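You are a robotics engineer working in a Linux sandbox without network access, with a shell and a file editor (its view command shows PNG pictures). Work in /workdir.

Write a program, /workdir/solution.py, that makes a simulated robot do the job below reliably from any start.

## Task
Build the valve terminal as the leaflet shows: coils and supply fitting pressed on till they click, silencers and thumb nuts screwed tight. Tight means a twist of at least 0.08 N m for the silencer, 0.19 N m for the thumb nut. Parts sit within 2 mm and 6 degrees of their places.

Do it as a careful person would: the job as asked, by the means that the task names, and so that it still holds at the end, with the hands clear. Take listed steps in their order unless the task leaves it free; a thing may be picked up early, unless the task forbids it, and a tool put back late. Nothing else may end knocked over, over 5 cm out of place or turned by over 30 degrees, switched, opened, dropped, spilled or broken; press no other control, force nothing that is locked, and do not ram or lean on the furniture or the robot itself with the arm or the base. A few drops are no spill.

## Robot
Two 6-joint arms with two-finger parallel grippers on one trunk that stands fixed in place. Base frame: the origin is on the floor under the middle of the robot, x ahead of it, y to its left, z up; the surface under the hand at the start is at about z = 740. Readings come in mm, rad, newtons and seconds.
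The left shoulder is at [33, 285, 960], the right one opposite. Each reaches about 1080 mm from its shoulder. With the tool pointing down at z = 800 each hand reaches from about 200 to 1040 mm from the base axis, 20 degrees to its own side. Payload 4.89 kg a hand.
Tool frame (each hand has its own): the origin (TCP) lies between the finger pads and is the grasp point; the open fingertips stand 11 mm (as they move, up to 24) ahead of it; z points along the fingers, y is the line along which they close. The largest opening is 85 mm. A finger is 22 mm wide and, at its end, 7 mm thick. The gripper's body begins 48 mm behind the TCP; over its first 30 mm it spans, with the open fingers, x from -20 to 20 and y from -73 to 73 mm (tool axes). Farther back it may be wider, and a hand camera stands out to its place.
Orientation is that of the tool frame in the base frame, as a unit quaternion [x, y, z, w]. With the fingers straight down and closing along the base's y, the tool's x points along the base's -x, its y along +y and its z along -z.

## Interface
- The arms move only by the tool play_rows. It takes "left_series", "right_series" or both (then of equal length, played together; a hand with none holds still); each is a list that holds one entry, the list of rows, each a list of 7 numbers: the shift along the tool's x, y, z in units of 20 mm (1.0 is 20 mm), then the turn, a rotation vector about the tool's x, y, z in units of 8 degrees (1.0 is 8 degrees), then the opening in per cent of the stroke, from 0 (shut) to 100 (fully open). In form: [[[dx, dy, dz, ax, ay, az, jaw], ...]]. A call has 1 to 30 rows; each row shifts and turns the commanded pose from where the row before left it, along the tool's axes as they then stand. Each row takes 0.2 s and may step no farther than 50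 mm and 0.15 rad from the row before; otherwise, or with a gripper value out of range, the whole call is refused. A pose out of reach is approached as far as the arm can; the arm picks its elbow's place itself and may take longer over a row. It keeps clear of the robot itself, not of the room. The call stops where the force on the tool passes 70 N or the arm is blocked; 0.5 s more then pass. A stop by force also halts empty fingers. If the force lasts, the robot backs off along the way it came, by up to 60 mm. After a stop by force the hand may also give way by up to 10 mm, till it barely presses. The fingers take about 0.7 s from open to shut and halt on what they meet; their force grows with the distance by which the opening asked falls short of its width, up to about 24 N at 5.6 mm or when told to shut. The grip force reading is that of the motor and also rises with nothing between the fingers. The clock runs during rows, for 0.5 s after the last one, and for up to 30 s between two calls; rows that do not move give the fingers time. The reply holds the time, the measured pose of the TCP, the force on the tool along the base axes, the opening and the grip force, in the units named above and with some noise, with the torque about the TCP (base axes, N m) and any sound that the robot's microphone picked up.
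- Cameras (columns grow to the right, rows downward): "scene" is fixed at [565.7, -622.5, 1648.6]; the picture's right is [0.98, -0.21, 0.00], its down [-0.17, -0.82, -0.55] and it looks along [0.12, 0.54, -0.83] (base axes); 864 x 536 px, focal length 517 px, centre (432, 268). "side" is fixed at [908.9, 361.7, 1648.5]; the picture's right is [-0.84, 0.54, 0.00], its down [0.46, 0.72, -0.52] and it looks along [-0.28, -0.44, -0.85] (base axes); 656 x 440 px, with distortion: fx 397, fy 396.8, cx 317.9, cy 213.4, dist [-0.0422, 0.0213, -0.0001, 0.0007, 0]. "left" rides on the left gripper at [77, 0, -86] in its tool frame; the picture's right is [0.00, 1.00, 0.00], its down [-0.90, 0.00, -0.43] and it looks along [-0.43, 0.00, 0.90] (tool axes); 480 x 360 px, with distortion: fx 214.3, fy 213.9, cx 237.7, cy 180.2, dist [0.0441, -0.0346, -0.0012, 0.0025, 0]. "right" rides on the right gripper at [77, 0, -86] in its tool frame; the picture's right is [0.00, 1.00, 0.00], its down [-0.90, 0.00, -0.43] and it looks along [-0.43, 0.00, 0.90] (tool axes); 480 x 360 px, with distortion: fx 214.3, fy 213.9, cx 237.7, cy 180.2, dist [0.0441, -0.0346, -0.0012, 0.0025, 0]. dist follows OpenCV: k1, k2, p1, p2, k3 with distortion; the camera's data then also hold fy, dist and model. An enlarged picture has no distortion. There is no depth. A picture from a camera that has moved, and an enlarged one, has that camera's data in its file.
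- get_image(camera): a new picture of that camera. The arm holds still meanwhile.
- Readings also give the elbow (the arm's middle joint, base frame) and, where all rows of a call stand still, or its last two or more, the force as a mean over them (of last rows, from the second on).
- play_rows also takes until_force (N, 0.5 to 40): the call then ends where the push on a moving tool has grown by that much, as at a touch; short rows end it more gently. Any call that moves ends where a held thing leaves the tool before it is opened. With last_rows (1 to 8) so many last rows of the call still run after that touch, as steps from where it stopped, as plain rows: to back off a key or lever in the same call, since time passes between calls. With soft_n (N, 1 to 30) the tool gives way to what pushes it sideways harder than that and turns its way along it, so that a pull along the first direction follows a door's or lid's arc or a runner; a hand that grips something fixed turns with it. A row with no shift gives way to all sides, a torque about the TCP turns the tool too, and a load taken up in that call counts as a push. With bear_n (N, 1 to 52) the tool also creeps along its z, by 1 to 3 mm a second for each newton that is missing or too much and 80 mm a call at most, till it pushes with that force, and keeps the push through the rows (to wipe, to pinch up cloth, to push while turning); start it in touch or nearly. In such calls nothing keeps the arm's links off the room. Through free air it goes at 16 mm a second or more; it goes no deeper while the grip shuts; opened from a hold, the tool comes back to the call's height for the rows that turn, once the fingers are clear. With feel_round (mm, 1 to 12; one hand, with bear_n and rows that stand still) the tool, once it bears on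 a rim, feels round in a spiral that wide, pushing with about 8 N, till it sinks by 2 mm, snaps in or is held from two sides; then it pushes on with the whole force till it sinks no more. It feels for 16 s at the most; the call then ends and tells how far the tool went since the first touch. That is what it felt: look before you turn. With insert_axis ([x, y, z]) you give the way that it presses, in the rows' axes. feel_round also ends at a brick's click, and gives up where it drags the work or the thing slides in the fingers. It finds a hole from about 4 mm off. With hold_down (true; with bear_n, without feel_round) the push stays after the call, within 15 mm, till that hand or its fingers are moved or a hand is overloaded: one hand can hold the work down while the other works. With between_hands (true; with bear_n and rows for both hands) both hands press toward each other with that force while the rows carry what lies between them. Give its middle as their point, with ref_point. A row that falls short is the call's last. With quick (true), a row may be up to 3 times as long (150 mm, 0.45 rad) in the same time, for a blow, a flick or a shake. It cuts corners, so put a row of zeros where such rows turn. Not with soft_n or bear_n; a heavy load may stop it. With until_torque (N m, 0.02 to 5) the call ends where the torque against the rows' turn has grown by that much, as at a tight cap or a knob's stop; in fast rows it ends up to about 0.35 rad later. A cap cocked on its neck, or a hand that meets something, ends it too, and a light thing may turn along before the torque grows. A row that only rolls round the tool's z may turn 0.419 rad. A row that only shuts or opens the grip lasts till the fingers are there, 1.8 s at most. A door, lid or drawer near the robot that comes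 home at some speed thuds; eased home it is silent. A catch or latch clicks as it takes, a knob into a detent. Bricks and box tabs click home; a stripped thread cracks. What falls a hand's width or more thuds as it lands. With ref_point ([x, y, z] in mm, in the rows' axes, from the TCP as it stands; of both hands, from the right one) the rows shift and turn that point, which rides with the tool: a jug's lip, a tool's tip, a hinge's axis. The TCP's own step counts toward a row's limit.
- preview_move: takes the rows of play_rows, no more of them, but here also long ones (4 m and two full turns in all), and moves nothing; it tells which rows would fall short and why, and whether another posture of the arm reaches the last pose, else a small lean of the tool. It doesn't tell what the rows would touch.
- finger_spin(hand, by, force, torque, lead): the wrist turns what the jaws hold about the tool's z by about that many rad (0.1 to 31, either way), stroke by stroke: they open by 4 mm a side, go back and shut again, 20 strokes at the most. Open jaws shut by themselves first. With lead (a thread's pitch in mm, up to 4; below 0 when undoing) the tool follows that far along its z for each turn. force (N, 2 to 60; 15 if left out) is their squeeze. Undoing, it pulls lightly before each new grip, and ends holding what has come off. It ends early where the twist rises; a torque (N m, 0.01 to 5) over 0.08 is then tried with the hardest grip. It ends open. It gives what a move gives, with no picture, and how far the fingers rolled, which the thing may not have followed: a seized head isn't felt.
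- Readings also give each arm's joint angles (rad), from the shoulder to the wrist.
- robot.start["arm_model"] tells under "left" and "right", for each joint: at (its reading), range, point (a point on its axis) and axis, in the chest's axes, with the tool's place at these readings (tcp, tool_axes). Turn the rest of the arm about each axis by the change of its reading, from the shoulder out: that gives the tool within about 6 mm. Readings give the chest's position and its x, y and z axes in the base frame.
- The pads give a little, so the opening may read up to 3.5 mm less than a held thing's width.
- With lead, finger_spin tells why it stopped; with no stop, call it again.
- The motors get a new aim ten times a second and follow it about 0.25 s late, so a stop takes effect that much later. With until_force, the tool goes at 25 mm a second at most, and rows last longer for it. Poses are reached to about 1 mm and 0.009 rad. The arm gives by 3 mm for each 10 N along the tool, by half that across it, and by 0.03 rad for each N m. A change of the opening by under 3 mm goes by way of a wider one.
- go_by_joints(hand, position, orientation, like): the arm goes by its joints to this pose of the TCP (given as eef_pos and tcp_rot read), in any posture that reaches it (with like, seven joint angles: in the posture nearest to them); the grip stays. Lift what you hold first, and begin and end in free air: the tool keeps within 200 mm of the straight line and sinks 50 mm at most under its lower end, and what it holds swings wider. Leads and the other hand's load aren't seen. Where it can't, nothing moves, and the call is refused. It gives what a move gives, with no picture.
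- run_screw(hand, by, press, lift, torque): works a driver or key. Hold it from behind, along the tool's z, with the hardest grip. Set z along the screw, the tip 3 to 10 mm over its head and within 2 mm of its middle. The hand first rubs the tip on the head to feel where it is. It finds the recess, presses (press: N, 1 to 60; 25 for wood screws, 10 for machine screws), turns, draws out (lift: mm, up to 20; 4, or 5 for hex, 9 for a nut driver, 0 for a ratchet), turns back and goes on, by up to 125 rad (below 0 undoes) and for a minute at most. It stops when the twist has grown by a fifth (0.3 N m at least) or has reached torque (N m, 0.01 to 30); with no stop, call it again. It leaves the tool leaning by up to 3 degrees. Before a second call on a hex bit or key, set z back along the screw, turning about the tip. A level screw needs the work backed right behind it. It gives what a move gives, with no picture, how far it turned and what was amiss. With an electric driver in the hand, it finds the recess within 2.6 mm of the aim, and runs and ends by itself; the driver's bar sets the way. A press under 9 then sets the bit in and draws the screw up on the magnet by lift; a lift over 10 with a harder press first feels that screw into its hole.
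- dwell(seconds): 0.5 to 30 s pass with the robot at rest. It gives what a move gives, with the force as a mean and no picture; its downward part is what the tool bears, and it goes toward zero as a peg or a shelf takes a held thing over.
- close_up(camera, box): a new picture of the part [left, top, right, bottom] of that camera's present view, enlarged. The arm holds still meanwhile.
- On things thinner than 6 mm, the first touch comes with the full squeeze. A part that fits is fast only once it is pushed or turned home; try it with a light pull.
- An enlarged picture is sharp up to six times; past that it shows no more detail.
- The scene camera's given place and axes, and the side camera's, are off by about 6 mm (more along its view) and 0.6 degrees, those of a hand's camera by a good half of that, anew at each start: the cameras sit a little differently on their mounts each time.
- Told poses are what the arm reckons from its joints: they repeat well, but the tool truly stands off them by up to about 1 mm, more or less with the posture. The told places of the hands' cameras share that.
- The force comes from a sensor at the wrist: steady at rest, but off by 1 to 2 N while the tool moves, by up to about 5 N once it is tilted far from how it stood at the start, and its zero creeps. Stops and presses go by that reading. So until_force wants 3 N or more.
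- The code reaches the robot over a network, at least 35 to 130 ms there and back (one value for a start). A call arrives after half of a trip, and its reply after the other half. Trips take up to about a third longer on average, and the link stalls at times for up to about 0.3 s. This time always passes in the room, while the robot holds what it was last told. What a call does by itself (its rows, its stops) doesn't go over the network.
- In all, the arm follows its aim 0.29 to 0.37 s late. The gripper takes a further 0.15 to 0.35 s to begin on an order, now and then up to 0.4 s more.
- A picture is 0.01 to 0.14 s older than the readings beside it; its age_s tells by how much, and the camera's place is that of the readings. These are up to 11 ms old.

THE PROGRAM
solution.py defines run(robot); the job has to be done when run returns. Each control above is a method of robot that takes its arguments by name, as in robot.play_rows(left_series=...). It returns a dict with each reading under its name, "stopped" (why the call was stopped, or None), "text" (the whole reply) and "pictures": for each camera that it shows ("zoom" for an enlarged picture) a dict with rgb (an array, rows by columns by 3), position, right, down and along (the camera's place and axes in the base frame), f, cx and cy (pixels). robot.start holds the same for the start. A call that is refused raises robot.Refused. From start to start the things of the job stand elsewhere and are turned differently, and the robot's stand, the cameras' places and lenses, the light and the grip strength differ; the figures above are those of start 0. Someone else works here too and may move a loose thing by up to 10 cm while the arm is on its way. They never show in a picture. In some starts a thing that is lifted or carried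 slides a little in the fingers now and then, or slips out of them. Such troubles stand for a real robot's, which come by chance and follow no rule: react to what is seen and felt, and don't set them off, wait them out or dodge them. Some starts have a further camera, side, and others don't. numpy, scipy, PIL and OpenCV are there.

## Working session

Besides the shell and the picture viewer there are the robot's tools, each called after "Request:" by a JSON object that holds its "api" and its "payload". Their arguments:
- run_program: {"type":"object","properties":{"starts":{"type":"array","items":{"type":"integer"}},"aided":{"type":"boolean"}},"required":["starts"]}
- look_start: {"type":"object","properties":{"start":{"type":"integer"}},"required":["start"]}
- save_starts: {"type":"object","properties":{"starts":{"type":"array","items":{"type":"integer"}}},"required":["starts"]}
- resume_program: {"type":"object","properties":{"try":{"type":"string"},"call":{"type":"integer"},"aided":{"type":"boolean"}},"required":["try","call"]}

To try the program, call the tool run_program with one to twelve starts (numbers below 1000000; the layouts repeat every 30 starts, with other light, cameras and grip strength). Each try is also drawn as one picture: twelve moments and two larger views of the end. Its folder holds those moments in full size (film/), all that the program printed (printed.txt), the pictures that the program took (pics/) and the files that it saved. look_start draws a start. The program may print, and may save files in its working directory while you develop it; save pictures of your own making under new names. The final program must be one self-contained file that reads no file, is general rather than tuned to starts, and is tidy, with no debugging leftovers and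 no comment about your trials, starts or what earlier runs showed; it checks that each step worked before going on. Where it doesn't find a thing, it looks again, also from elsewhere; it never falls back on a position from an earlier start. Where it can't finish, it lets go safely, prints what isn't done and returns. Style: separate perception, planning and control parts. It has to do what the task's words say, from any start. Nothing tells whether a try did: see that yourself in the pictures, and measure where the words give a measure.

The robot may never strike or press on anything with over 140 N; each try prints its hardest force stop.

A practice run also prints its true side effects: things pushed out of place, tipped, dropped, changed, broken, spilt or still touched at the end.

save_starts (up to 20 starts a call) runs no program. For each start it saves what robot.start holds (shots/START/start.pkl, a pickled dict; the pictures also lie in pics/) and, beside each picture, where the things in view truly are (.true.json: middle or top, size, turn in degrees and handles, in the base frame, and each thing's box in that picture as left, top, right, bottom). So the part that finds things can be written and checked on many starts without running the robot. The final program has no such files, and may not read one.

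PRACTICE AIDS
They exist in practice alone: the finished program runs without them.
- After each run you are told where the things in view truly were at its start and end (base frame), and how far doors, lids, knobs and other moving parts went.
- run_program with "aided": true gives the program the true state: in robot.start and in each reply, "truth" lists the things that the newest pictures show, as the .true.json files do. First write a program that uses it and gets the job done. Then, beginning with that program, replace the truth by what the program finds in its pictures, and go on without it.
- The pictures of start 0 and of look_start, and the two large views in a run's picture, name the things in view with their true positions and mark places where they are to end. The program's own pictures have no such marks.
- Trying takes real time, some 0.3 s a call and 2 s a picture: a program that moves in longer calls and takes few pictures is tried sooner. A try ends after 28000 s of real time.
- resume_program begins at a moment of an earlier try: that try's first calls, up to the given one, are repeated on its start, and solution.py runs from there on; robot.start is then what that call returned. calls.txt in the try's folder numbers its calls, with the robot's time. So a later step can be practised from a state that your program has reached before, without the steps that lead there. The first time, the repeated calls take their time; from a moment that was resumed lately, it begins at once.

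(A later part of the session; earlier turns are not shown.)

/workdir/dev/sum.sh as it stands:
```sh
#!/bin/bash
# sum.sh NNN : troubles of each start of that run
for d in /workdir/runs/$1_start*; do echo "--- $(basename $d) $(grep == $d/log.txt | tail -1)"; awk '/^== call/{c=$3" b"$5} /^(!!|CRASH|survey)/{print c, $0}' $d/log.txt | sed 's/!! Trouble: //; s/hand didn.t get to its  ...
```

Request:
{"api": "run_program", "payload": {"starts": [237,1072,1011,1075,1037,1022,1036,1083,1028,227,241,242]}}

```text
start 237: the program ran to its end; ended at 1899 s after 631 calls; force stops 0; side effects: none; picture: runs/044_start237/film.png
truly, at the start (base frame, mm): seal plate middle [751.0, 355.0, 742.0], turned -115.0 degrees; blue valve middle [939.0, 308.0, 760.0], turned -162.0 degrees; seal plate middle [693.0, 289.0, 753.0], turned -83.0 degrees; red valve middle [986.0, 65.0, 760.0], turned 168.0 degrees; seal plate middle [649.0, 241.0, 744.0], turned -102.0 degrees; gold valve middle [996.0, 369.0, 760.0], turned -3.0 degrees; seal plate middle [677.0, 147.0, 742.0], turned -108.0 degrees; blue valve middle [823.0, 241.0, 760.0], turned -37.0 degrees; clamp bar middle [714.0, -18.0, 750.0], turned -72.0 degrees; solenoid coil middle [739.0, -196.0, 754.0], turned -94.0 degrees; solenoid coil middle [824.0, -242.0, 754.0], turned -81.0 degrees; solenoid coil middle [779.0, -312.0, 754.0], turned 114.0 degrees; solenoid coil middle [908.0, 12.0, 754.0], turned -158.0 degrees; silencer middle [781.0, -382.0, 761.0], turned 89.0 degrees; thumb nut middle [720.0, -313.0, 747.0], turned -174.0 degrees; silencer middle [909.0, -121.0, 761.0], turned 11.0 degrees
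truly, at the end (base frame, mm): seal plate middle [822.0, 13.0, 766.0], turned -90.0 degrees; blue valve middle [837.0, -62.0, 789.0], turned -90.0 degrees; seal plate middle [822.0, 51.0, 766.0], turned -90.0 degrees; red valve middle [836.0, 14.0, 789.0], turned -89.0 degrees; seal plate middle [822.0, -24.0, 766.0], turned -90.0 degrees; gold valve middle [836.0, -24.0, 789.0], turned -89.0 degrees; seal plate middle [822.0, -62.0, 766.0], turned -90.0 degrees; blue valve middle [837.0, 52.0, 789.0], turned -90.0 degrees; clamp bar middle [820.0, -4.0, 802.0], turned -90.0 degrees; solenoid coil middle [869.0, 52.0, 797.0], turned -90.0 degrees; solenoid coil middle [868.0, 14.0, 797.0], turned -90.0 degrees; solenoid coil middle [868.0, -23.0, 797.0], turned -89.0 degrees; solenoid coil middle [869.0, -62.0, 797.0], turned -90.0 degrees; silencer middle [850.0, 132.0, 785.0], turned 77.0 degrees; thumb nut middle [820.0, -105.0, 812.0], turned -173.0 degrees; silencer middle [850.0, -142.0, 785.0], turned 29.0 degrees

start 1072: the program ran to its end; ended at 1568 s after 509 calls; force stops 0; side effects: none; picture: runs/044_start1072/film.png
truly, at the start (base frame, mm): seal plate middle [621.0, 302.0, 752.0], turned -95.0 degrees; blue valve middle [702.0, 190.0, 760.0], turned 35.0 degrees; seal plate middle [578.0, 263.0, 752.0], turned -90.0 degrees; red valve middle [761.0, 341.0, 760.0], turned -178.0 degrees; seal plate middle [637.0, 96.0, 742.0], turned -66.0 degrees; gold valve middle [532.0, 41.0, 760.0], turned -164.0 degrees; seal plate middle [599.0, 172.0, 753.0], turned -94.0 degrees; blue valve middle [786.0, 210.0, 760.0], turned 168.0 degrees; clamp bar middle [643.0, -97.0, 743.0], turned -93.0 degrees; solenoid coil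 middle [687.0, -399.0, 754.0], turned -13.0 degrees; solenoid coil middle [869.0, -41.0, 754.0], turned 149.0 degrees; solenoid coil middle [675.0, -308.0, 754.0], turned -71.0 degrees; solenoid coil middle [772.0, -327.0, 754.0], turned -20.0 degrees; silencer middle [667.0, -236.0, 761.0], turned 70.0 degrees; thumb nut middle [839.0, -285.0, 747.0], turned -95.0 degrees; silencer middle [828.0, -198.0, 761.0], turned -165.0 degrees
truly, at the end (base frame, mm): seal plate middle [722.0, -74.0, 766.0], turned -90.0 degrees; blue valve middle [737.0, -112.0, 789.0], turned -89.0 degrees; seal plate middle [722.0, -112.0, 766.0], turned -90.0 degrees; red valve middle [736.0, -36.0, 789.0], turned -90.0 degrees; seal plate middle [722.0, -36.0, 766.0], turned -90.0 degrees; gold valve middle [736.0, -74.0, 789.0], turned -89.0 degrees; seal plate middle [722.0, 2.0, 766.0], turned -90.0 degrees; blue valve middle [736.0, 2.0, 789.0], turned -90.0 degrees; clamp bar middle [720.0, -54.0, 802.0], turned -90.0 degrees; solenoid coil middle [768.0, -73.0, 797.0], turned -89.0 degrees; solenoid coil middle [769.0, -111.0, 797.0], turned -90.0 degrees; solenoid coil middle [768.0, 2.0, 797.0], turned -90.0 degrees; solenoid coil middle [768.0, -36.0, 797.0], turned -90.0 degrees; silencer middle [750.0, -192.0, 785.0], turned 59.0 degrees; thumb nut middle [720.0, 45.0, 812.0], turned -137.0 degrees; silencer middle [750.0, 82.0, 785.0], turned 173.0 degrees

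start 1011: the program ran to its end; ended at 1459 s after 480 calls; force stops 0; side effects: none; picture: runs/044_start1011/film.png
truly, at the start (base frame, mm): seal plate middle [596.0, 370.0, 744.0], turned -98.0 degrees; blue valve middle [752.0, -55.0, 760.0], turned 179.0 degrees; seal plate middle [672.0, 219.0, 742.0], turned -87.0 degrees; red valve middle [694.0, 342.0, 760.0], turned 163.0 degrees; seal plate middle [543.0, 283.0, 753.0], turned -91.0 degrees; gold valve middle [787.0, 85.0, 760.0], turned -33.0 degrees; seal plate middle [599.0, 150.0, 742.0], turned -56.0 degrees; blue valve middle [769.0, 242.0, 760.0], turned -26.0 degrees; clamp bar middle [525.0, -21.0, 754.0], turned -81.0 degrees; solenoid coil middle [751.0, -346.0, 754.0], turned 82.0 degrees; solenoid coil middle [611.0, -237.0, 754.0], turned 113.0 degrees; solenoid coil middle [591.0, -101.0, 754.0], turned -152.0 degrees; solenoid coil middle [917.0, -270.0, 754.0], turned -72.0 degrees; silencer middle [669.0, -209.0, 761.0], turned 19.0 degrees; thumb nut middle [689.0, -282.0, 747.0], turned 119.0 degrees; silencer middle [749.0, -249.0, 761.0], turned 112.0 degrees
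truly, at the end (base frame, mm): seal plate middle [672.0, -62.0, 766.0], turned -90.0 degrees; blue valve middle [686.0, 52.0, 789.0], turned -89.0 degrees; seal plate middle [672.0, 14.0, 766.0], turned -90.0 degrees; red valve middle [686.0, 14.0, 789.0], turned -90.0 degrees; seal plate middle [672.0, -24.0, 766.0], turned -90.0 degrees; gold valve middle [686.0, -24.0, 789.0], turned -90.0 degrees; seal plate middle [672.0, 52.0, 766.0], turned -90.0 degrees; blue valve middle [686.0, -62.0, 789.0], turned -90.0 degrees; clamp bar middle [670.0, -5.0, 802.0], turned -90.0 degrees; solenoid coil middle [718.0, -24.0, 797.0], turned -90.0 degrees; solenoid coil middle [718.0, -62.0, 797.0], turned -90.0 degrees; solenoid coil middle [718.0, 53.0, 797.0], turned -89.0 degrees; solenoid coil middle [718.0, 14.0, 797.0], turned -90.0 degrees; silencer middle [700.0, 132.0, 785.0], turned -22.0 degrees; thumb nut middle [670.0, 95.0, 812.0], turned 44.0 degrees; silencer middle [700.0, -142.0, 785.0], turned 100.0 degrees

start 1075: the program ran to its end; ended at 1486 s after 465 calls; force stops 0; side effects: none; picture: runs/044_start1075/film.png
truly, at the start (base frame, mm): seal plate middle [570.0, 345.0, 742.0], turned -90.0 degrees; blue valve middle [430.0, 372.0, 760.0], turned 11.0 degrees; seal plate middle [568.0, 294.0, 742.0], turned -100.0 degrees; red valve middle [649.0, 209.0, 760.0], turned -106.0 degrees; seal plate middle [521.0, 245.0, 752.0], turned -91.0 degrees; gold valve middle [661.0, 298.0, 760.0], turned 43.0 degrees; seal plate middle [532.0, 126.0, 742.0], turned -105.0 degrees; blue valve middle [741.0, 167.0, 760.0], turned -176.0 degrees; clamp bar middle [459.0, -20.0, 750.0], turned -108.0 degrees; solenoid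 coil middle [743.0, 13.0, 754.0], turned 58.0 degrees; solenoid coil middle [556.0, -13.0, 754.0], turned -107.0 degrees; solenoid coil middle [696.0, 113.0, 754.0], turned 93.0 degrees; solenoid coil middle [632.0, -346.0, 754.0], turned 131.0 degrees; silencer middle [667.0, -217.0, 761.0], turned -38.0 degrees; thumb nut middle [827.0, -306.0, 747.0], turned -132.0 degrees; silencer middle [531.0, -211.0, 761.0], turned 63.0 degrees
truly, at the end (base frame, mm): seal plate middle [622.0, 52.0, 766.0], turned -90.0 degrees; blue valve middle [636.0, -62.0, 789.0], turned -91.0 degrees; seal plate middle [622.0, 14.0, 766.0], turned -90.0 degrees; red valve middle [636.0, 14.0, 789.0], turned -90.0 degrees; seal plate middle [622.0, -62.0, 766.0], turned -90.0 degrees; gold valve middle [637.0, -24.0, 789.0], turned -90.0 degrees; seal plate middle [622.0, -24.0, 766.0], turned -90.0 degrees; blue valve middle [636.0, 52.0, 789.0], turned -90.0 degrees; clamp bar middle [620.0, -6.0, 802.0], turned -90.0 degrees; solenoid coil middle [668.0, 14.0, 797.0], turned -90.0 degrees; solenoid coil middle [668.0, 52.0, 797.0], turned -90.0 degrees; solenoid coil middle [668.0, -62.0, 797.0], turned -91.0 degrees; solenoid coil middle [669.0, -24.0, 797.0], turned -90.0 degrees; silencer middle [650.0, -142.0, 785.0], turned -50.0 degrees; thumb nut middle [620.0, -105.0, 812.0], turned -116.0 degrees; silencer middle [650.0, 132.0, 785.0], turned 22.0 degrees

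start 1037: the program ran to its end; ended at 1406 s after 454 calls; force stops 0; side effects: none; picture: runs/044_start1037/film.png
truly, at the start (base frame, mm): seal plate middle [639.0, 440.0, 753.0], turned -92.0 degrees; blue valve middle [766.0, 449.0, 760.0], turned -152.0 degrees; seal plate middle [656.0, 402.0, 753.0], turned -93.0 degrees; red valve middle [867.0, 308.0, 760.0], turned 76.0 degrees; seal plate middle [752.0, 340.0, 742.0], turned -67.0 degrees; gold valve middle [896.0, 200.0, 760.0], turned 11.0 degrees; seal plate middle [606.0, 255.0, 742.0], turned -77.0 degrees; blue valve middle [1002.0, 480.0, 760.0], turned -112.0 degrees; clamp bar middle [658.0, 110.0, 754.0], turned -95.0 degrees; solenoid coil middle [912.0, -234.0, 754.0], turned 4.0 degrees; solenoid coil middle [696.0, -197.0, 754.0], turned -56.0 degrees; solenoid coil middle [884.0, -160.0, 754.0], turned 120.0 degrees; solenoid coil middle [698.0, -93.0, 754.0], turned -101.0 degrees; silencer middle [848.0, -117.0, 761.0], turned 167.0 degrees; thumb nut middle [877.0, 67.0, 747.0], turned -29.0 degrees; silencer middle [680.0, -49.0, 761.0], turned -11.0 degrees
truly, at the end (base frame, mm): seal plate middle [772.0, 152.0, 766.0], turned -90.0 degrees; blue valve middle [787.0, 152.0, 789.0], turned -89.0 degrees; seal plate middle [772.0, 114.0, 766.0], turned -90.0 degrees; red valve middle [786.0, 114.0, 789.0], turned -90.0 degrees; seal plate middle [772.0, 76.0, 766.0], turned -90.0 degrees; gold valve middle [786.0, 76.0, 789.0], turned -91.0 degrees; seal plate middle [772.0, 38.0, 766.0], turned -90.0 degrees; blue valve middle [786.0, 38.0, 789.0], turned -90.0 degrees; clamp bar middle [770.0, 95.0, 802.0], turned -90.0 degrees; solenoid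 coil middle [818.0, 75.0, 797.0], turned -90.0 degrees; solenoid coil middle [818.0, 114.0, 797.0], turned -90.0 degrees; solenoid coil middle [818.0, 38.0, 797.0], turned -90.0 degrees; solenoid coil middle [819.0, 153.0, 797.0], turned -89.0 degrees; silencer middle [800.0, -42.0, 785.0], turned -175.0 degrees; thumb nut middle [770.0, -5.0, 812.0], turned -65.0 degrees; silencer middle [800.0, 232.0, 785.0], turned 22.0 degrees

start 1022: the program ran to its end; ended at 1389 s after 452 calls; force stops 0; side effects: none; picture: runs/044_start1022/film.png
truly, at the start (base frame, mm): seal plate middle [679.0, 427.0, 742.0], turned -55.0 degrees; blue valve middle [664.0, 261.0, 760.0], turned -14.0 degrees; seal plate middle [737.0, 320.0, 742.0], turned -61.0 degrees; red valve middle [563.0, 503.0, 760.0], turned -86.0 degrees; seal plate middle [579.0, 333.0, 753.0], turned -89.0 degrees; gold valve middle [774.0, 385.0, 760.0], turned -104.0 degrees; seal plate middle [559.0, 261.0, 742.0], turned -97.0 degrees; blue valve middle [765.0, 507.0, 760.0], turned -55.0 degrees; clamp bar middle [583.0, 95.0, 754.0], turned -90.0 degrees; solenoid coil middle [829.0, 121.0, 754.0], turned 14.0 degrees; solenoid coil middle [881.0, -232.0, 754.0], turned -27.0 degrees; solenoid coil middle [767.0, -160.0, 754.0], turned -15.0 degrees; solenoid coil middle [818.0, -57.0, 754.0], turned -31.0 degrees; silencer middle [649.0, 121.0, 761.0], turned 10.0 degrees; thumb nut middle [675.0, -125.0, 747.0], turned 66.0 degrees; silencer middle [544.0, -3.0, 761.0], turned -119.0 degrees
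truly, at the end (base frame, mm): seal plate middle [722.0, 114.0, 766.0], turned -90.0 degrees; blue valve middle [736.0, 38.0, 789.0], turned -90.0 degrees; seal plate middle [722.0, 76.0, 766.0], turned -90.0 degrees; red valve middle [737.0, 114.0, 789.0], turned -89.0 degrees; seal plate middle [722.0, 38.0, 766.0], turned -89.0 degrees; gold valve middle [736.0, 76.0, 789.0], turned -89.0 degrees; seal plate middle [722.0, 152.0, 766.0], turned -90.0 degrees; blue valve middle [737.0, 152.0, 789.0], turned -91.0 degrees; clamp bar middle [720.0, 95.0, 802.0], turned -90.0 degrees; solenoid coil middle [769.0, 151.0, 797.0], turned -90.0 degrees; solenoid coil middle [768.0, 77.0, 797.0], turned -89.0 degrees; solenoid coil middle [768.0, 38.0, 797.0], turned -90.0 degrees; solenoid coil middle [769.0, 114.0, 797.0], turned -89.0 degrees; silencer middle [750.0, 232.0, 785.0], turned 43.0 degrees; thumb nut middle [720.0, -5.0, 812.0], turned 26.0 degrees; silencer middle [750.0, -42.0, 785.0], turned -130.0 degrees

start 1036: the program ran to its end; ended at 1693 s after 530 calls; force stops 0; side effects: none; picture: runs/044_start1036/film.png
truly, at the start (base frame, mm): seal plate middle [648.0, 395.0, 753.0], turned -90.0 degrees; blue valve middle [641.0, 466.0, 760.0], turned 27.0 degrees; seal plate middle [644.0, 344.0, 753.0], turned -96.0 degrees; red valve middle [775.0, 411.0, 760.0], turned -128.0 degrees; seal plate middle [649.0, 287.0, 753.0], turned -91.0 degrees; gold valve middle [848.0, 228.0, 760.0], turned -103.0 degrees; seal plate middle [737.0, 252.0, 742.0], turned -118.0 degrees; blue valve middle [690.0, 150.0, 760.0], turned 16.0 degrees; clamp bar middle [591.0, 63.0, 743.0], turned -84.0 degrees; solenoid coil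 middle [882.0, -147.0, 754.0], turned -170.0 degrees; solenoid coil middle [885.0, -223.0, 754.0], turned -13.0 degrees; solenoid coil middle [593.0, -297.0, 754.0], turned 153.0 degrees; solenoid coil middle [608.0, -121.0, 754.0], turned 112.0 degrees; silencer middle [698.0, -104.0, 761.0], turned -123.0 degrees; thumb nut middle [826.0, -184.0, 747.0], turned -148.0 degrees; silencer middle [889.0, 22.0, 761.0], turned -31.0 degrees
truly, at the end (base frame, mm): seal plate middle [772.0, 102.0, 766.0], turned -90.0 degrees; blue valve middle [787.0, 102.0, 789.0], turned -89.0 degrees; seal plate middle [772.0, 26.0, 766.0], turned -90.0 degrees; red valve middle [786.0, 64.0, 789.0], turned -89.0 degrees; seal plate middle [772.0, 64.0, 766.0], turned -90.0 degrees; gold valve middle [786.0, 26.0, 789.0], turned -89.0 degrees; seal plate middle [772.0, -13.0, 766.0], turned -90.0 degrees; blue valve middle [787.0, -12.0, 789.0], turned -90.0 degrees; clamp bar middle [770.0, 45.0, 802.0], turned -90.0 degrees; solenoid coil middle [818.0, 27.0, 797.0], turned -89.0 degrees; solenoid coil middle [819.0, -12.0, 797.0], turned -90.0 degrees; solenoid coil middle [818.0, 65.0, 797.0], turned -89.0 degrees; solenoid coil middle [819.0, 103.0, 797.0], turned -89.0 degrees; silencer middle [800.0, -92.0, 785.0], turned 125.0 degrees; thumb nut middle [770.0, -55.0, 812.0], turned -152.0 degrees; silencer middle [800.0, 182.0, 785.0], turned -30.0 degrees

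start 1083: the program ran to its end; ended at 1449 s after 495 calls; force stops 0; side effects: none; picture: runs/044_start1083/film.png
truly, at the start (base frame, mm): seal plate middle [731.0, 200.0, 742.0], turned -68.0 degrees; blue valve middle [782.0, 106.0, 760.0], turned 89.0 degrees; seal plate middle [598.0, 224.0, 742.0], turned -93.0 degrees; red valve middle [880.0, 301.0, 760.0], turned -124.0 degrees; seal plate middle [601.0, 158.0, 744.0], turned -96.0 degrees; gold valve middle [884.0, -26.0, 760.0], turned -45.0 degrees; seal plate middle [761.0, 148.0, 742.0], turned -89.0 degrees; blue valve middle [875.0, 202.0, 760.0], turned -137.0 degrees; clamp bar middle [636.0, -102.0, 754.0], turned -88.0 degrees; solenoid coil middle [899.0, -266.0, 754.0], turned 8.0 degrees; solenoid coil middle [891.0, -134.0, 754.0], turned -50.0 degrees; solenoid coil middle [844.0, -370.0, 754.0], turned 77.0 degrees; solenoid coil middle [837.0, -425.0, 754.0], turned 99.0 degrees; silencer middle [871.0, -194.0, 761.0], turned -116.0 degrees; thumb nut middle [739.0, -379.0, 747.0], turned 3.0 degrees; silencer middle [850.0, -283.0, 761.0], turned 148.0 degrees
truly, at the end (base frame, mm): seal plate middle [772.0, -48.0, 766.0], turned -90.0 degrees; blue valve middle [787.0, -162.0, 789.0], turned -90.0 degrees; seal plate middle [772.0, -124.0, 766.0], turned -90.0 degrees; red valve middle [787.0, -86.0, 789.0], turned -90.0 degrees; seal plate middle [772.0, -162.0, 766.0], turned -90.0 degrees; gold valve middle [787.0, -124.0, 789.0], turned -89.0 degrees; seal plate middle [772.0, -86.0, 766.0], turned -90.0 degrees; blue valve middle [787.0, -48.0, 789.0], turned -89.0 degrees; clamp bar middle [770.0, -105.0, 802.0], turned -90.0 degrees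; solenoid coil middle [819.0, -86.0, 797.0], turned -90.0 degrees; solenoid coil middle [819.0, -47.0, 797.0], turned -89.0 degrees; solenoid coil middle [819.0, -162.0, 797.0], turned -90.0 degrees; solenoid coil middle [819.0, -123.0, 797.0], turned -89.0 degrees; silencer middle [800.0, 32.0, 785.0], turned -175.0 degrees; thumb nut middle [770.0, -5.0, 812.0], turned -90.0 degrees; silencer middle [800.0, -242.0, 785.0], turned 135.0 degrees

start 1028: the program ran to its end; ended at 2078 s after 626 calls; force stops 0; side effects: none; picture: runs/044_start1028/film.png
truly, at the start (base frame, mm): seal plate middle [607.0, 477.0, 742.0], turned -75.0 degrees; blue valve middle [718.0, 308.0, 760.0], turned 117.0 degrees; seal plate middle [601.0, 387.0, 742.0], turned -92.0 degrees; red valve middle [489.0, 513.0, 760.0], turned -41.0 degrees; seal plate middle [544.0, 350.0, 753.0], turned -93.0 degrees; gold valve middle [717.0, 445.0, 760.0], turned 19.0 degrees; seal plate middle [558.0, 231.0, 742.0], turned -121.0 degrees; blue valve middle [790.0, 424.0, 760.0], turned 17.0 degrees; clamp bar middle [562.0, 76.0, 751.0], turned -97.0 degrees; solenoid coil middle [801.0, 106.0, 754.0], turned 159.0 degrees; solenoid coil middle [769.0, 25.0, 754.0], turned -177.0 degrees; solenoid coil middle [778.0, -30.0, 754.0], turned 136.0 degrees; solenoid coil middle [596.0, -168.0, 754.0], turned 16.0 degrees; silencer middle [884.0, -132.0, 761.0], turned 146.0 degrees; thumb nut middle [471.0, -92.0, 747.0], turned 35.0 degrees; silencer middle [756.0, -101.0, 761.0], turned -9.0 degrees
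truly, at the end (base frame, mm): seal plate middle [672.0, 38.0, 766.0], turned -90.0 degrees; blue valve middle [686.0, 38.0, 789.0], turned -89.0 degrees; seal plate middle [672.0, 76.0, 766.0], turned -90.0 degrees; red valve middle [686.0, 114.0, 789.0], turned -89.0 degrees; seal plate middle [672.0, 114.0, 766.0], turned -90.0 degrees; gold valve middle [686.0, 76.0, 789.0], turned -89.0 degrees; seal plate middle [672.0, 152.0, 766.0], turned -90.0 degrees; blue valve middle [686.0, 152.0, 789.0], turned -90.0 degrees; clamp bar middle [670.0, 95.0, 802.0], turned -90.0 degrees; solenoid coil middle [718.0, 152.0, 797.0], turned -90.0 degrees; solenoid coil middle [718.0, 77.0, 797.0], turned -89.0 degrees; solenoid coil middle [718.0, 115.0, 797.0], turned -89.0 degrees; solenoid coil middle [718.0, 39.0, 797.0], turned -89.0 degrees; silencer middle [700.0, -42.0, 785.0], turned 116.0 degrees; thumb nut middle [670.0, -5.0, 812.0], turned -44.0 degrees; silencer middle [700.0, 232.0, 785.0], turned -22.0 degrees

start 227: the program ran to its end; ended at 1670 s after 542 calls; force stops 0; side effects: none; picture: runs/044_start227/film.png
truly, at the start (base frame, mm): seal plate middle [640.0, 440.0, 753.0], turned -92.0 degrees; blue valve middle [766.0, 449.0, 760.0], turned -152.0 degrees; seal plate middle [656.0, 402.0, 753.0], turned -93.0 degrees; red valve middle [867.0, 308.0, 760.0], turned 76.0 degrees; seal plate middle [752.0, 340.0, 742.0], turned -67.0 degrees; gold valve middle [896.0, 200.0, 760.0], turned 11.0 degrees; seal plate middle [606.0, 255.0, 742.0], turned -77.0 degrees; blue valve middle [1002.0, 480.0, 760.0], turned -112.0 degrees; clamp bar middle [658.0, 110.0, 754.0], turned -95.0 degrees; solenoid coil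 middle [912.0, -235.0, 754.0], turned 4.0 degrees; solenoid coil middle [696.0, -197.0, 754.0], turned -56.0 degrees; solenoid coil middle [884.0, -160.0, 754.0], turned 120.0 degrees; solenoid coil middle [698.0, -93.0, 754.0], turned -101.0 degrees; silencer middle [848.0, -117.0, 761.0], turned 167.0 degrees; thumb nut middle [877.0, 67.0, 747.0], turned -29.0 degrees; silencer middle [680.0, -50.0, 761.0], turned -11.0 degrees
truly, at the end (base frame, mm): seal plate middle [772.0, 152.0, 766.0], turned -90.0 degrees; blue valve middle [786.0, 152.0, 789.0], turned -90.0 degrees; seal plate middle [772.0, 114.0, 766.0], turned -90.0 degrees; red valve middle [787.0, 114.0, 789.0], turned -89.0 degrees; seal plate middle [772.0, 76.0, 766.0], turned -90.0 degrees; gold valve middle [786.0, 76.0, 789.0], turned -89.0 degrees; seal plate middle [772.0, 38.0, 766.0], turned 90.0 degrees; blue valve middle [786.0, 38.0, 789.0], turned -90.0 degrees; clamp bar middle [770.0, 95.0, 802.0], turned -90.0 degrees; solenoid coil middle [819.0, 114.0, 797.0], turned -91.0 degrees; solenoid coil middle [818.0, 38.0, 797.0], turned -89.0 degrees; solenoid coil middle [818.0, 76.0, 797.0], turned -89.0 degrees; solenoid coil middle [818.0, 152.0, 797.0], turned -90.0 degrees; silencer middle [800.0, -42.0, 785.0], turned -175.0 degrees; thumb nut middle [770.0, -5.0, 812.0], turned -51.0 degrees; silencer middle [800.0, 232.0, 785.0], turned 23.0 degrees

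start 241: the program ran to its end; ended at 918 s after 315 calls; force stops 0; side effects: none; picture: runs/044_start241/film.png
truly, at the start (base frame, mm): seal plate middle [583.0, 334.0, 742.0], turned -78.0 degrees; blue valve middle [640.0, -67.0, 760.0], turned 157.0 degrees; seal plate middle [596.0, 255.0, 753.0], turned -100.0 degrees; red valve middle [859.0, 272.0, 760.0], turned -114.0 degrees; seal plate middle [715.0, 198.0, 742.0], turned -72.0 degrees; gold valve middle [834.0, 12.0, 760.0], turned -10.0 degrees; seal plate middle [550.0, 143.0, 744.0], turned -91.0 degrees; blue valve middle [865.0, 180.0, 760.0], turned -121.0 degrees; clamp bar middle [560.0, -64.0, 750.0], turned -104.0 degrees; solenoid coil middle [840.0, -285.0, 754.0], turned 17.0 degrees; solenoid coil middle [540.0, -385.0, 754.0], turned 102.0 degrees; solenoid coil middle [656.0, -356.0, 754.0], turned 100.0 degrees; solenoid coil middle [838.0, -354.0, 754.0], turned -122.0 degrees; silencer middle [747.0, -316.0, 761.0], turned 171.0 degrees; thumb nut middle [826.0, -209.0, 747.0], turned 33.0 degrees; silencer middle [708.0, -297.0, 761.0], turned 121.0 degrees
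truly, at the end (base frame, mm): seal plate middle [722.0, 2.0, 766.0], turned -90.0 degrees; blue valve middle [640.0, -67.0, 760.0], turned 157.0 degrees; seal plate middle [722.0, -36.0, 766.0], turned -90.0 degrees; red valve middle [859.0, 272.0, 760.0], turned -114.0 degrees; seal plate middle [713.0, 64.0, 772.0], turned 132.0 degrees; gold valve middle [834.0, 12.0, 760.0], turned -10.0 degrees; seal plate middle [722.0, -74.0, 766.0], turned -90.0 degrees; blue valve middle [865.0, 180.0, 760.0], turned -121.0 degrees; clamp bar middle [560.0, -64.0, 750.0], turned -104.0 degrees; solenoid coil middle [840.0, -285.0, 754.0], turned 17.0 degrees; solenoid coil middle [540.0, -385.0, 754.0], turned 102.0 degrees; solenoid coil middle [656.0, -356.0, 754.0], turned 100.0 degrees; solenoid coil middle [838.0, -354.0, 754.0], turned -122.0 degrees; silencer middle [750.0, -192.0, 785.0], turned 159.0 degrees; thumb nut middle [826.0, -209.0, 747.0], turned 33.0 degrees; silencer middle [750.0, 82.0, 785.0], turned 99.0 degrees

start 242: the program ran to its end; ended at 1402 s after 469 calls; force stops 0; side effects: none; picture: runs/044_start242/film.png
truly, at the start (base frame, mm): seal plate middle [679.0, 427.0, 742.0], turned -55.0 degrees; blue valve middle [664.0, 261.0, 760.0], turned -14.0 degrees; seal plate middle [737.0, 320.0, 742.0], turned -61.0 degrees; red valve middle [563.0, 503.0, 760.0], turned -86.0 degrees; seal plate middle [579.0, 333.0, 753.0], turned -89.0 degrees; gold valve middle [774.0, 385.0, 760.0], turned -104.0 degrees; seal plate middle [559.0, 261.0, 742.0], turned -97.0 degrees; blue valve middle [765.0, 507.0, 760.0], turned -55.0 degrees; clamp bar middle [583.0, 95.0, 754.0], turned -90.0 degrees; solenoid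 coil middle [829.0, 121.0, 754.0], turned 14.0 degrees; solenoid coil middle [881.0, -232.0, 754.0], turned -27.0 degrees; solenoid coil middle [767.0, -160.0, 754.0], turned -15.0 degrees; solenoid coil middle [818.0, -57.0, 754.0], turned -31.0 degrees; silencer middle [649.0, 121.0, 761.0], turned 10.0 degrees; thumb nut middle [675.0, -125.0, 747.0], turned 66.0 degrees; silencer middle [544.0, -3.0, 761.0], turned -119.0 degrees
truly, at the end (base frame, mm): seal plate middle [722.0, 152.0, 766.0], turned -90.0 degrees; blue valve middle [736.0, 38.0, 789.0], turned -90.0 degrees; seal plate middle [722.0, 75.0, 766.0], turned -90.0 degrees; red valve middle [736.0, 114.0, 789.0], turned -89.0 degrees; seal plate middle [722.0, 38.0, 766.0], turned -90.0 degrees; gold valve middle [736.0, 76.0, 789.0], turned -89.0 degrees; seal plate middle [722.0, 113.0, 766.0], turned -90.0 degrees; blue valve middle [736.0, 152.0, 789.0], turned -89.0 degrees; clamp bar middle [719.0, 95.0, 802.0], turned -90.0 degrees; solenoid coil middle [768.0, 152.0, 797.0], turned -90.0 degrees; solenoid coil middle [768.0, 76.0, 797.0], turned -89.0 degrees; solenoid coil middle [768.0, 38.0, 797.0], turned -90.0 degrees; solenoid coil middle [768.0, 114.0, 797.0], turned -89.0 degrees; silencer middle [750.0, 232.0, 785.0], turned 44.0 degrees; thumb nut middle [720.0, 195.0, 812.0], turned 30.0 degrees; silencer middle [750.0, -42.0, 785.0], turned -147.0 degrees
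```

```bash
cd /workdir; dev/sum.sh 044 30 | cut -c1-200 | head -150; cat runs/044_start241/printed.txt | tail -20
```

```text
--- 044_start1011 == call 479 built 18 sim 1454s real 1496s cpu 93s
479 b18 !! The valve terminal is built.
--- 044_start1022 == call 451 built 18 sim 1384s real 1432s cpu 113s
451 b18 !! The valve terminal is built.
--- 044_start1028 == call 625 built 18 sim 2072s real 2170s cpu 309s
218 b7 the left : the held thing left the tool)
231 b7 the left : the held thing left the tool)
251 b7 the fingers met something beside the blue valve
263 b7 the left : the held thing left the tool)
281 b7 the fingers met something beside the blue valve
305 b7 the blue valve slipped out
305 b7 the left : the held thing left the tool)
410 b11 the left : the held thing left the tool)
625 b18 !! The valve terminal is built.
--- 044_start1036 == call 529 built 18 sim 1688s real 1765s cpu 136s
76 b1 the silencer slipped out
76 b1 the left : the held thing left the tool)
529 b18 !! The valve terminal is built.
--- 044_start1037 == call 453 built 18 sim 1400s real 1450s cpu 104s
453 b18 !! The valve terminal is built.
--- 044_start1072 == call 508 built 18 sim 1563s real 1696s cpu 118s
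414 b16 the thumb nut isn't where it was
508 b18 !! The valve terminal is built.
--- 044_start1075 == call 464 built 18 sim 1481s real 1518s cpu 102s
464 b18 !! The valve terminal is built.
--- 044_start1083 == call 494 built 18 sim 1444s real 1518s cpu 104s
494 b18 !! The valve terminal is built.
--- 044_start227 == call 541 built 18 sim 1664s real 1682s cpu 111s
194 b6 the left : the held thing left the tool)
318 b11 the coil isn't where it was
345 b12 the left : the held thing left the tool)
541 b18 !! The valve terminal is built.
--- 044_start237 == call 630 built 18 sim 1894s real 2068s cpu 263s
206 b6 no hand can get at the seal plate
231 b7 the fingers missed the coil
260 b8 the left : the held thing left the tool)
274 b8 the fingers met something beside the red valve
330 b8 the fingers met something beside the red valve
340 b8 the left : the held thing left the tool)
366 b8 the fingers met something beside the red valve
630 b18 !! The valve terminal is built.
--- 044_start241 == call 314 built 6 sim 901s real 1042s cpu 134s
155 b4 the left : the held thing left the tool)
171 b4 the left : the held thing left the tool)
186 b4 the left : the held thing left the tool)
234 b6 no hand can get at the seal plate
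235 b6 no hand can get at the seal plate
239 b6 no hand can get at the seal plate
243 b6 !! Giving up: a seal plate is nowhere to be seen
314 b6 !! Not done: seal plate, blue valve, red valve, gold valve, blue valve, coil, coil, coil, coil, clamp bar, thumb nut, thumb nut.
--- 044_start242 == call 468 built 18 sim 1396s real 1410s cpu 93s
468 b18 !! The valve terminal is built.
```

View /workdir/runs/044_start241/film.png

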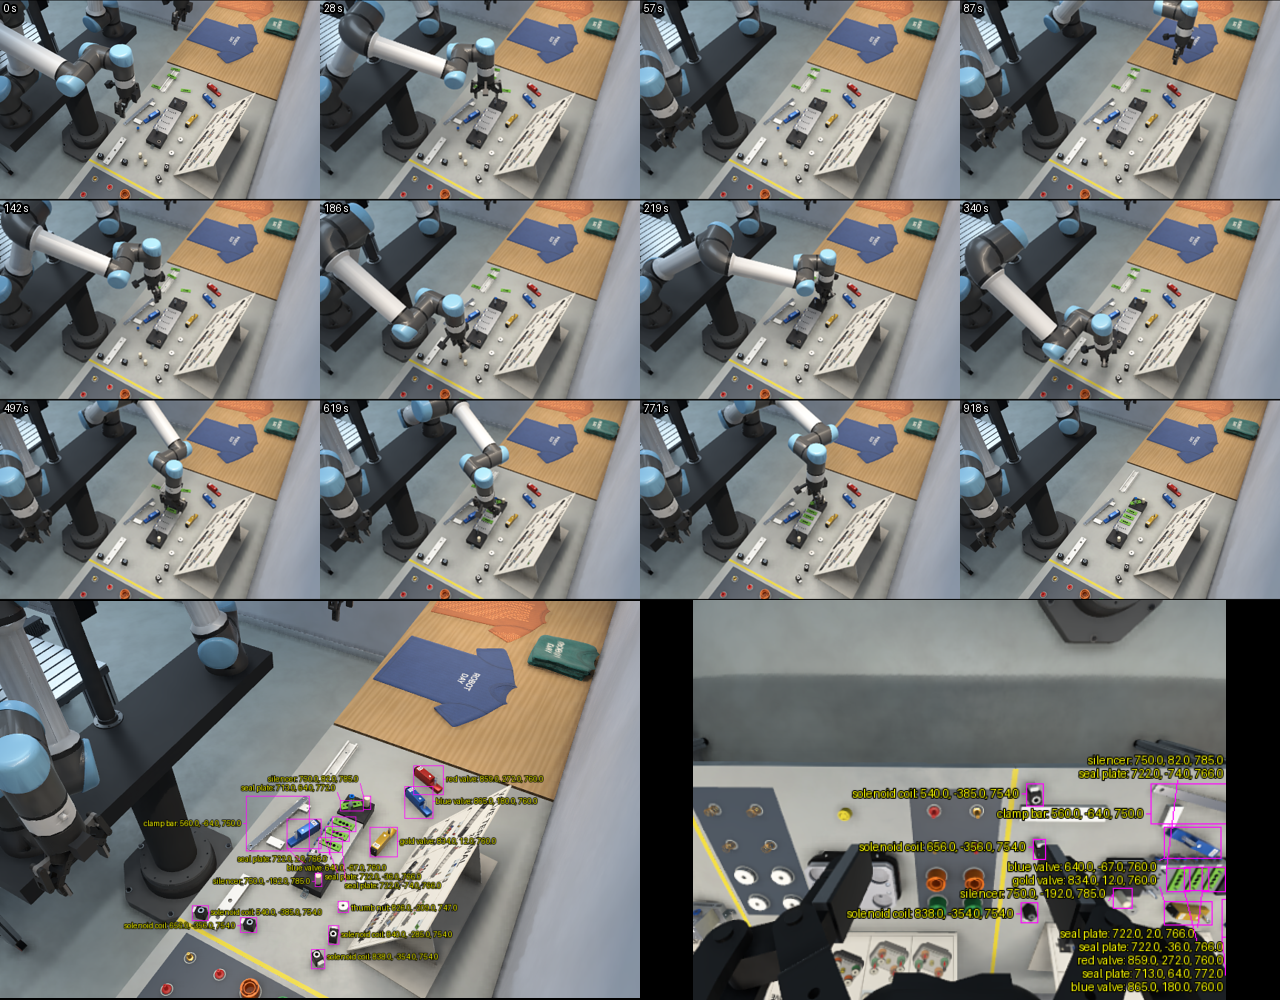

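```bash
cd /workdir; cat dev/lg.sh; dev/lg.sh 044_start241 140 110 | cut -c1-190
```

```text
#!/bin/bash
# lg.sh run call lines [all] : log from that attempt on
awk "/== call $2 /,0" /workdir/runs/$1/log.txt | { [ -n "$4" ] && cat || grep -E -v '^   #[0-9]+ [0-9]+s [lr] [0-9]+ '; } | sed "s/{'by'.*'torque'://; s/stopped: //; s/{'until_force': /{/; s/stopped in row/row/; s/ \+/ /g; s/hand didn.t get to its place//" | cut -c1-${W:-150} | head -$3; echo
```

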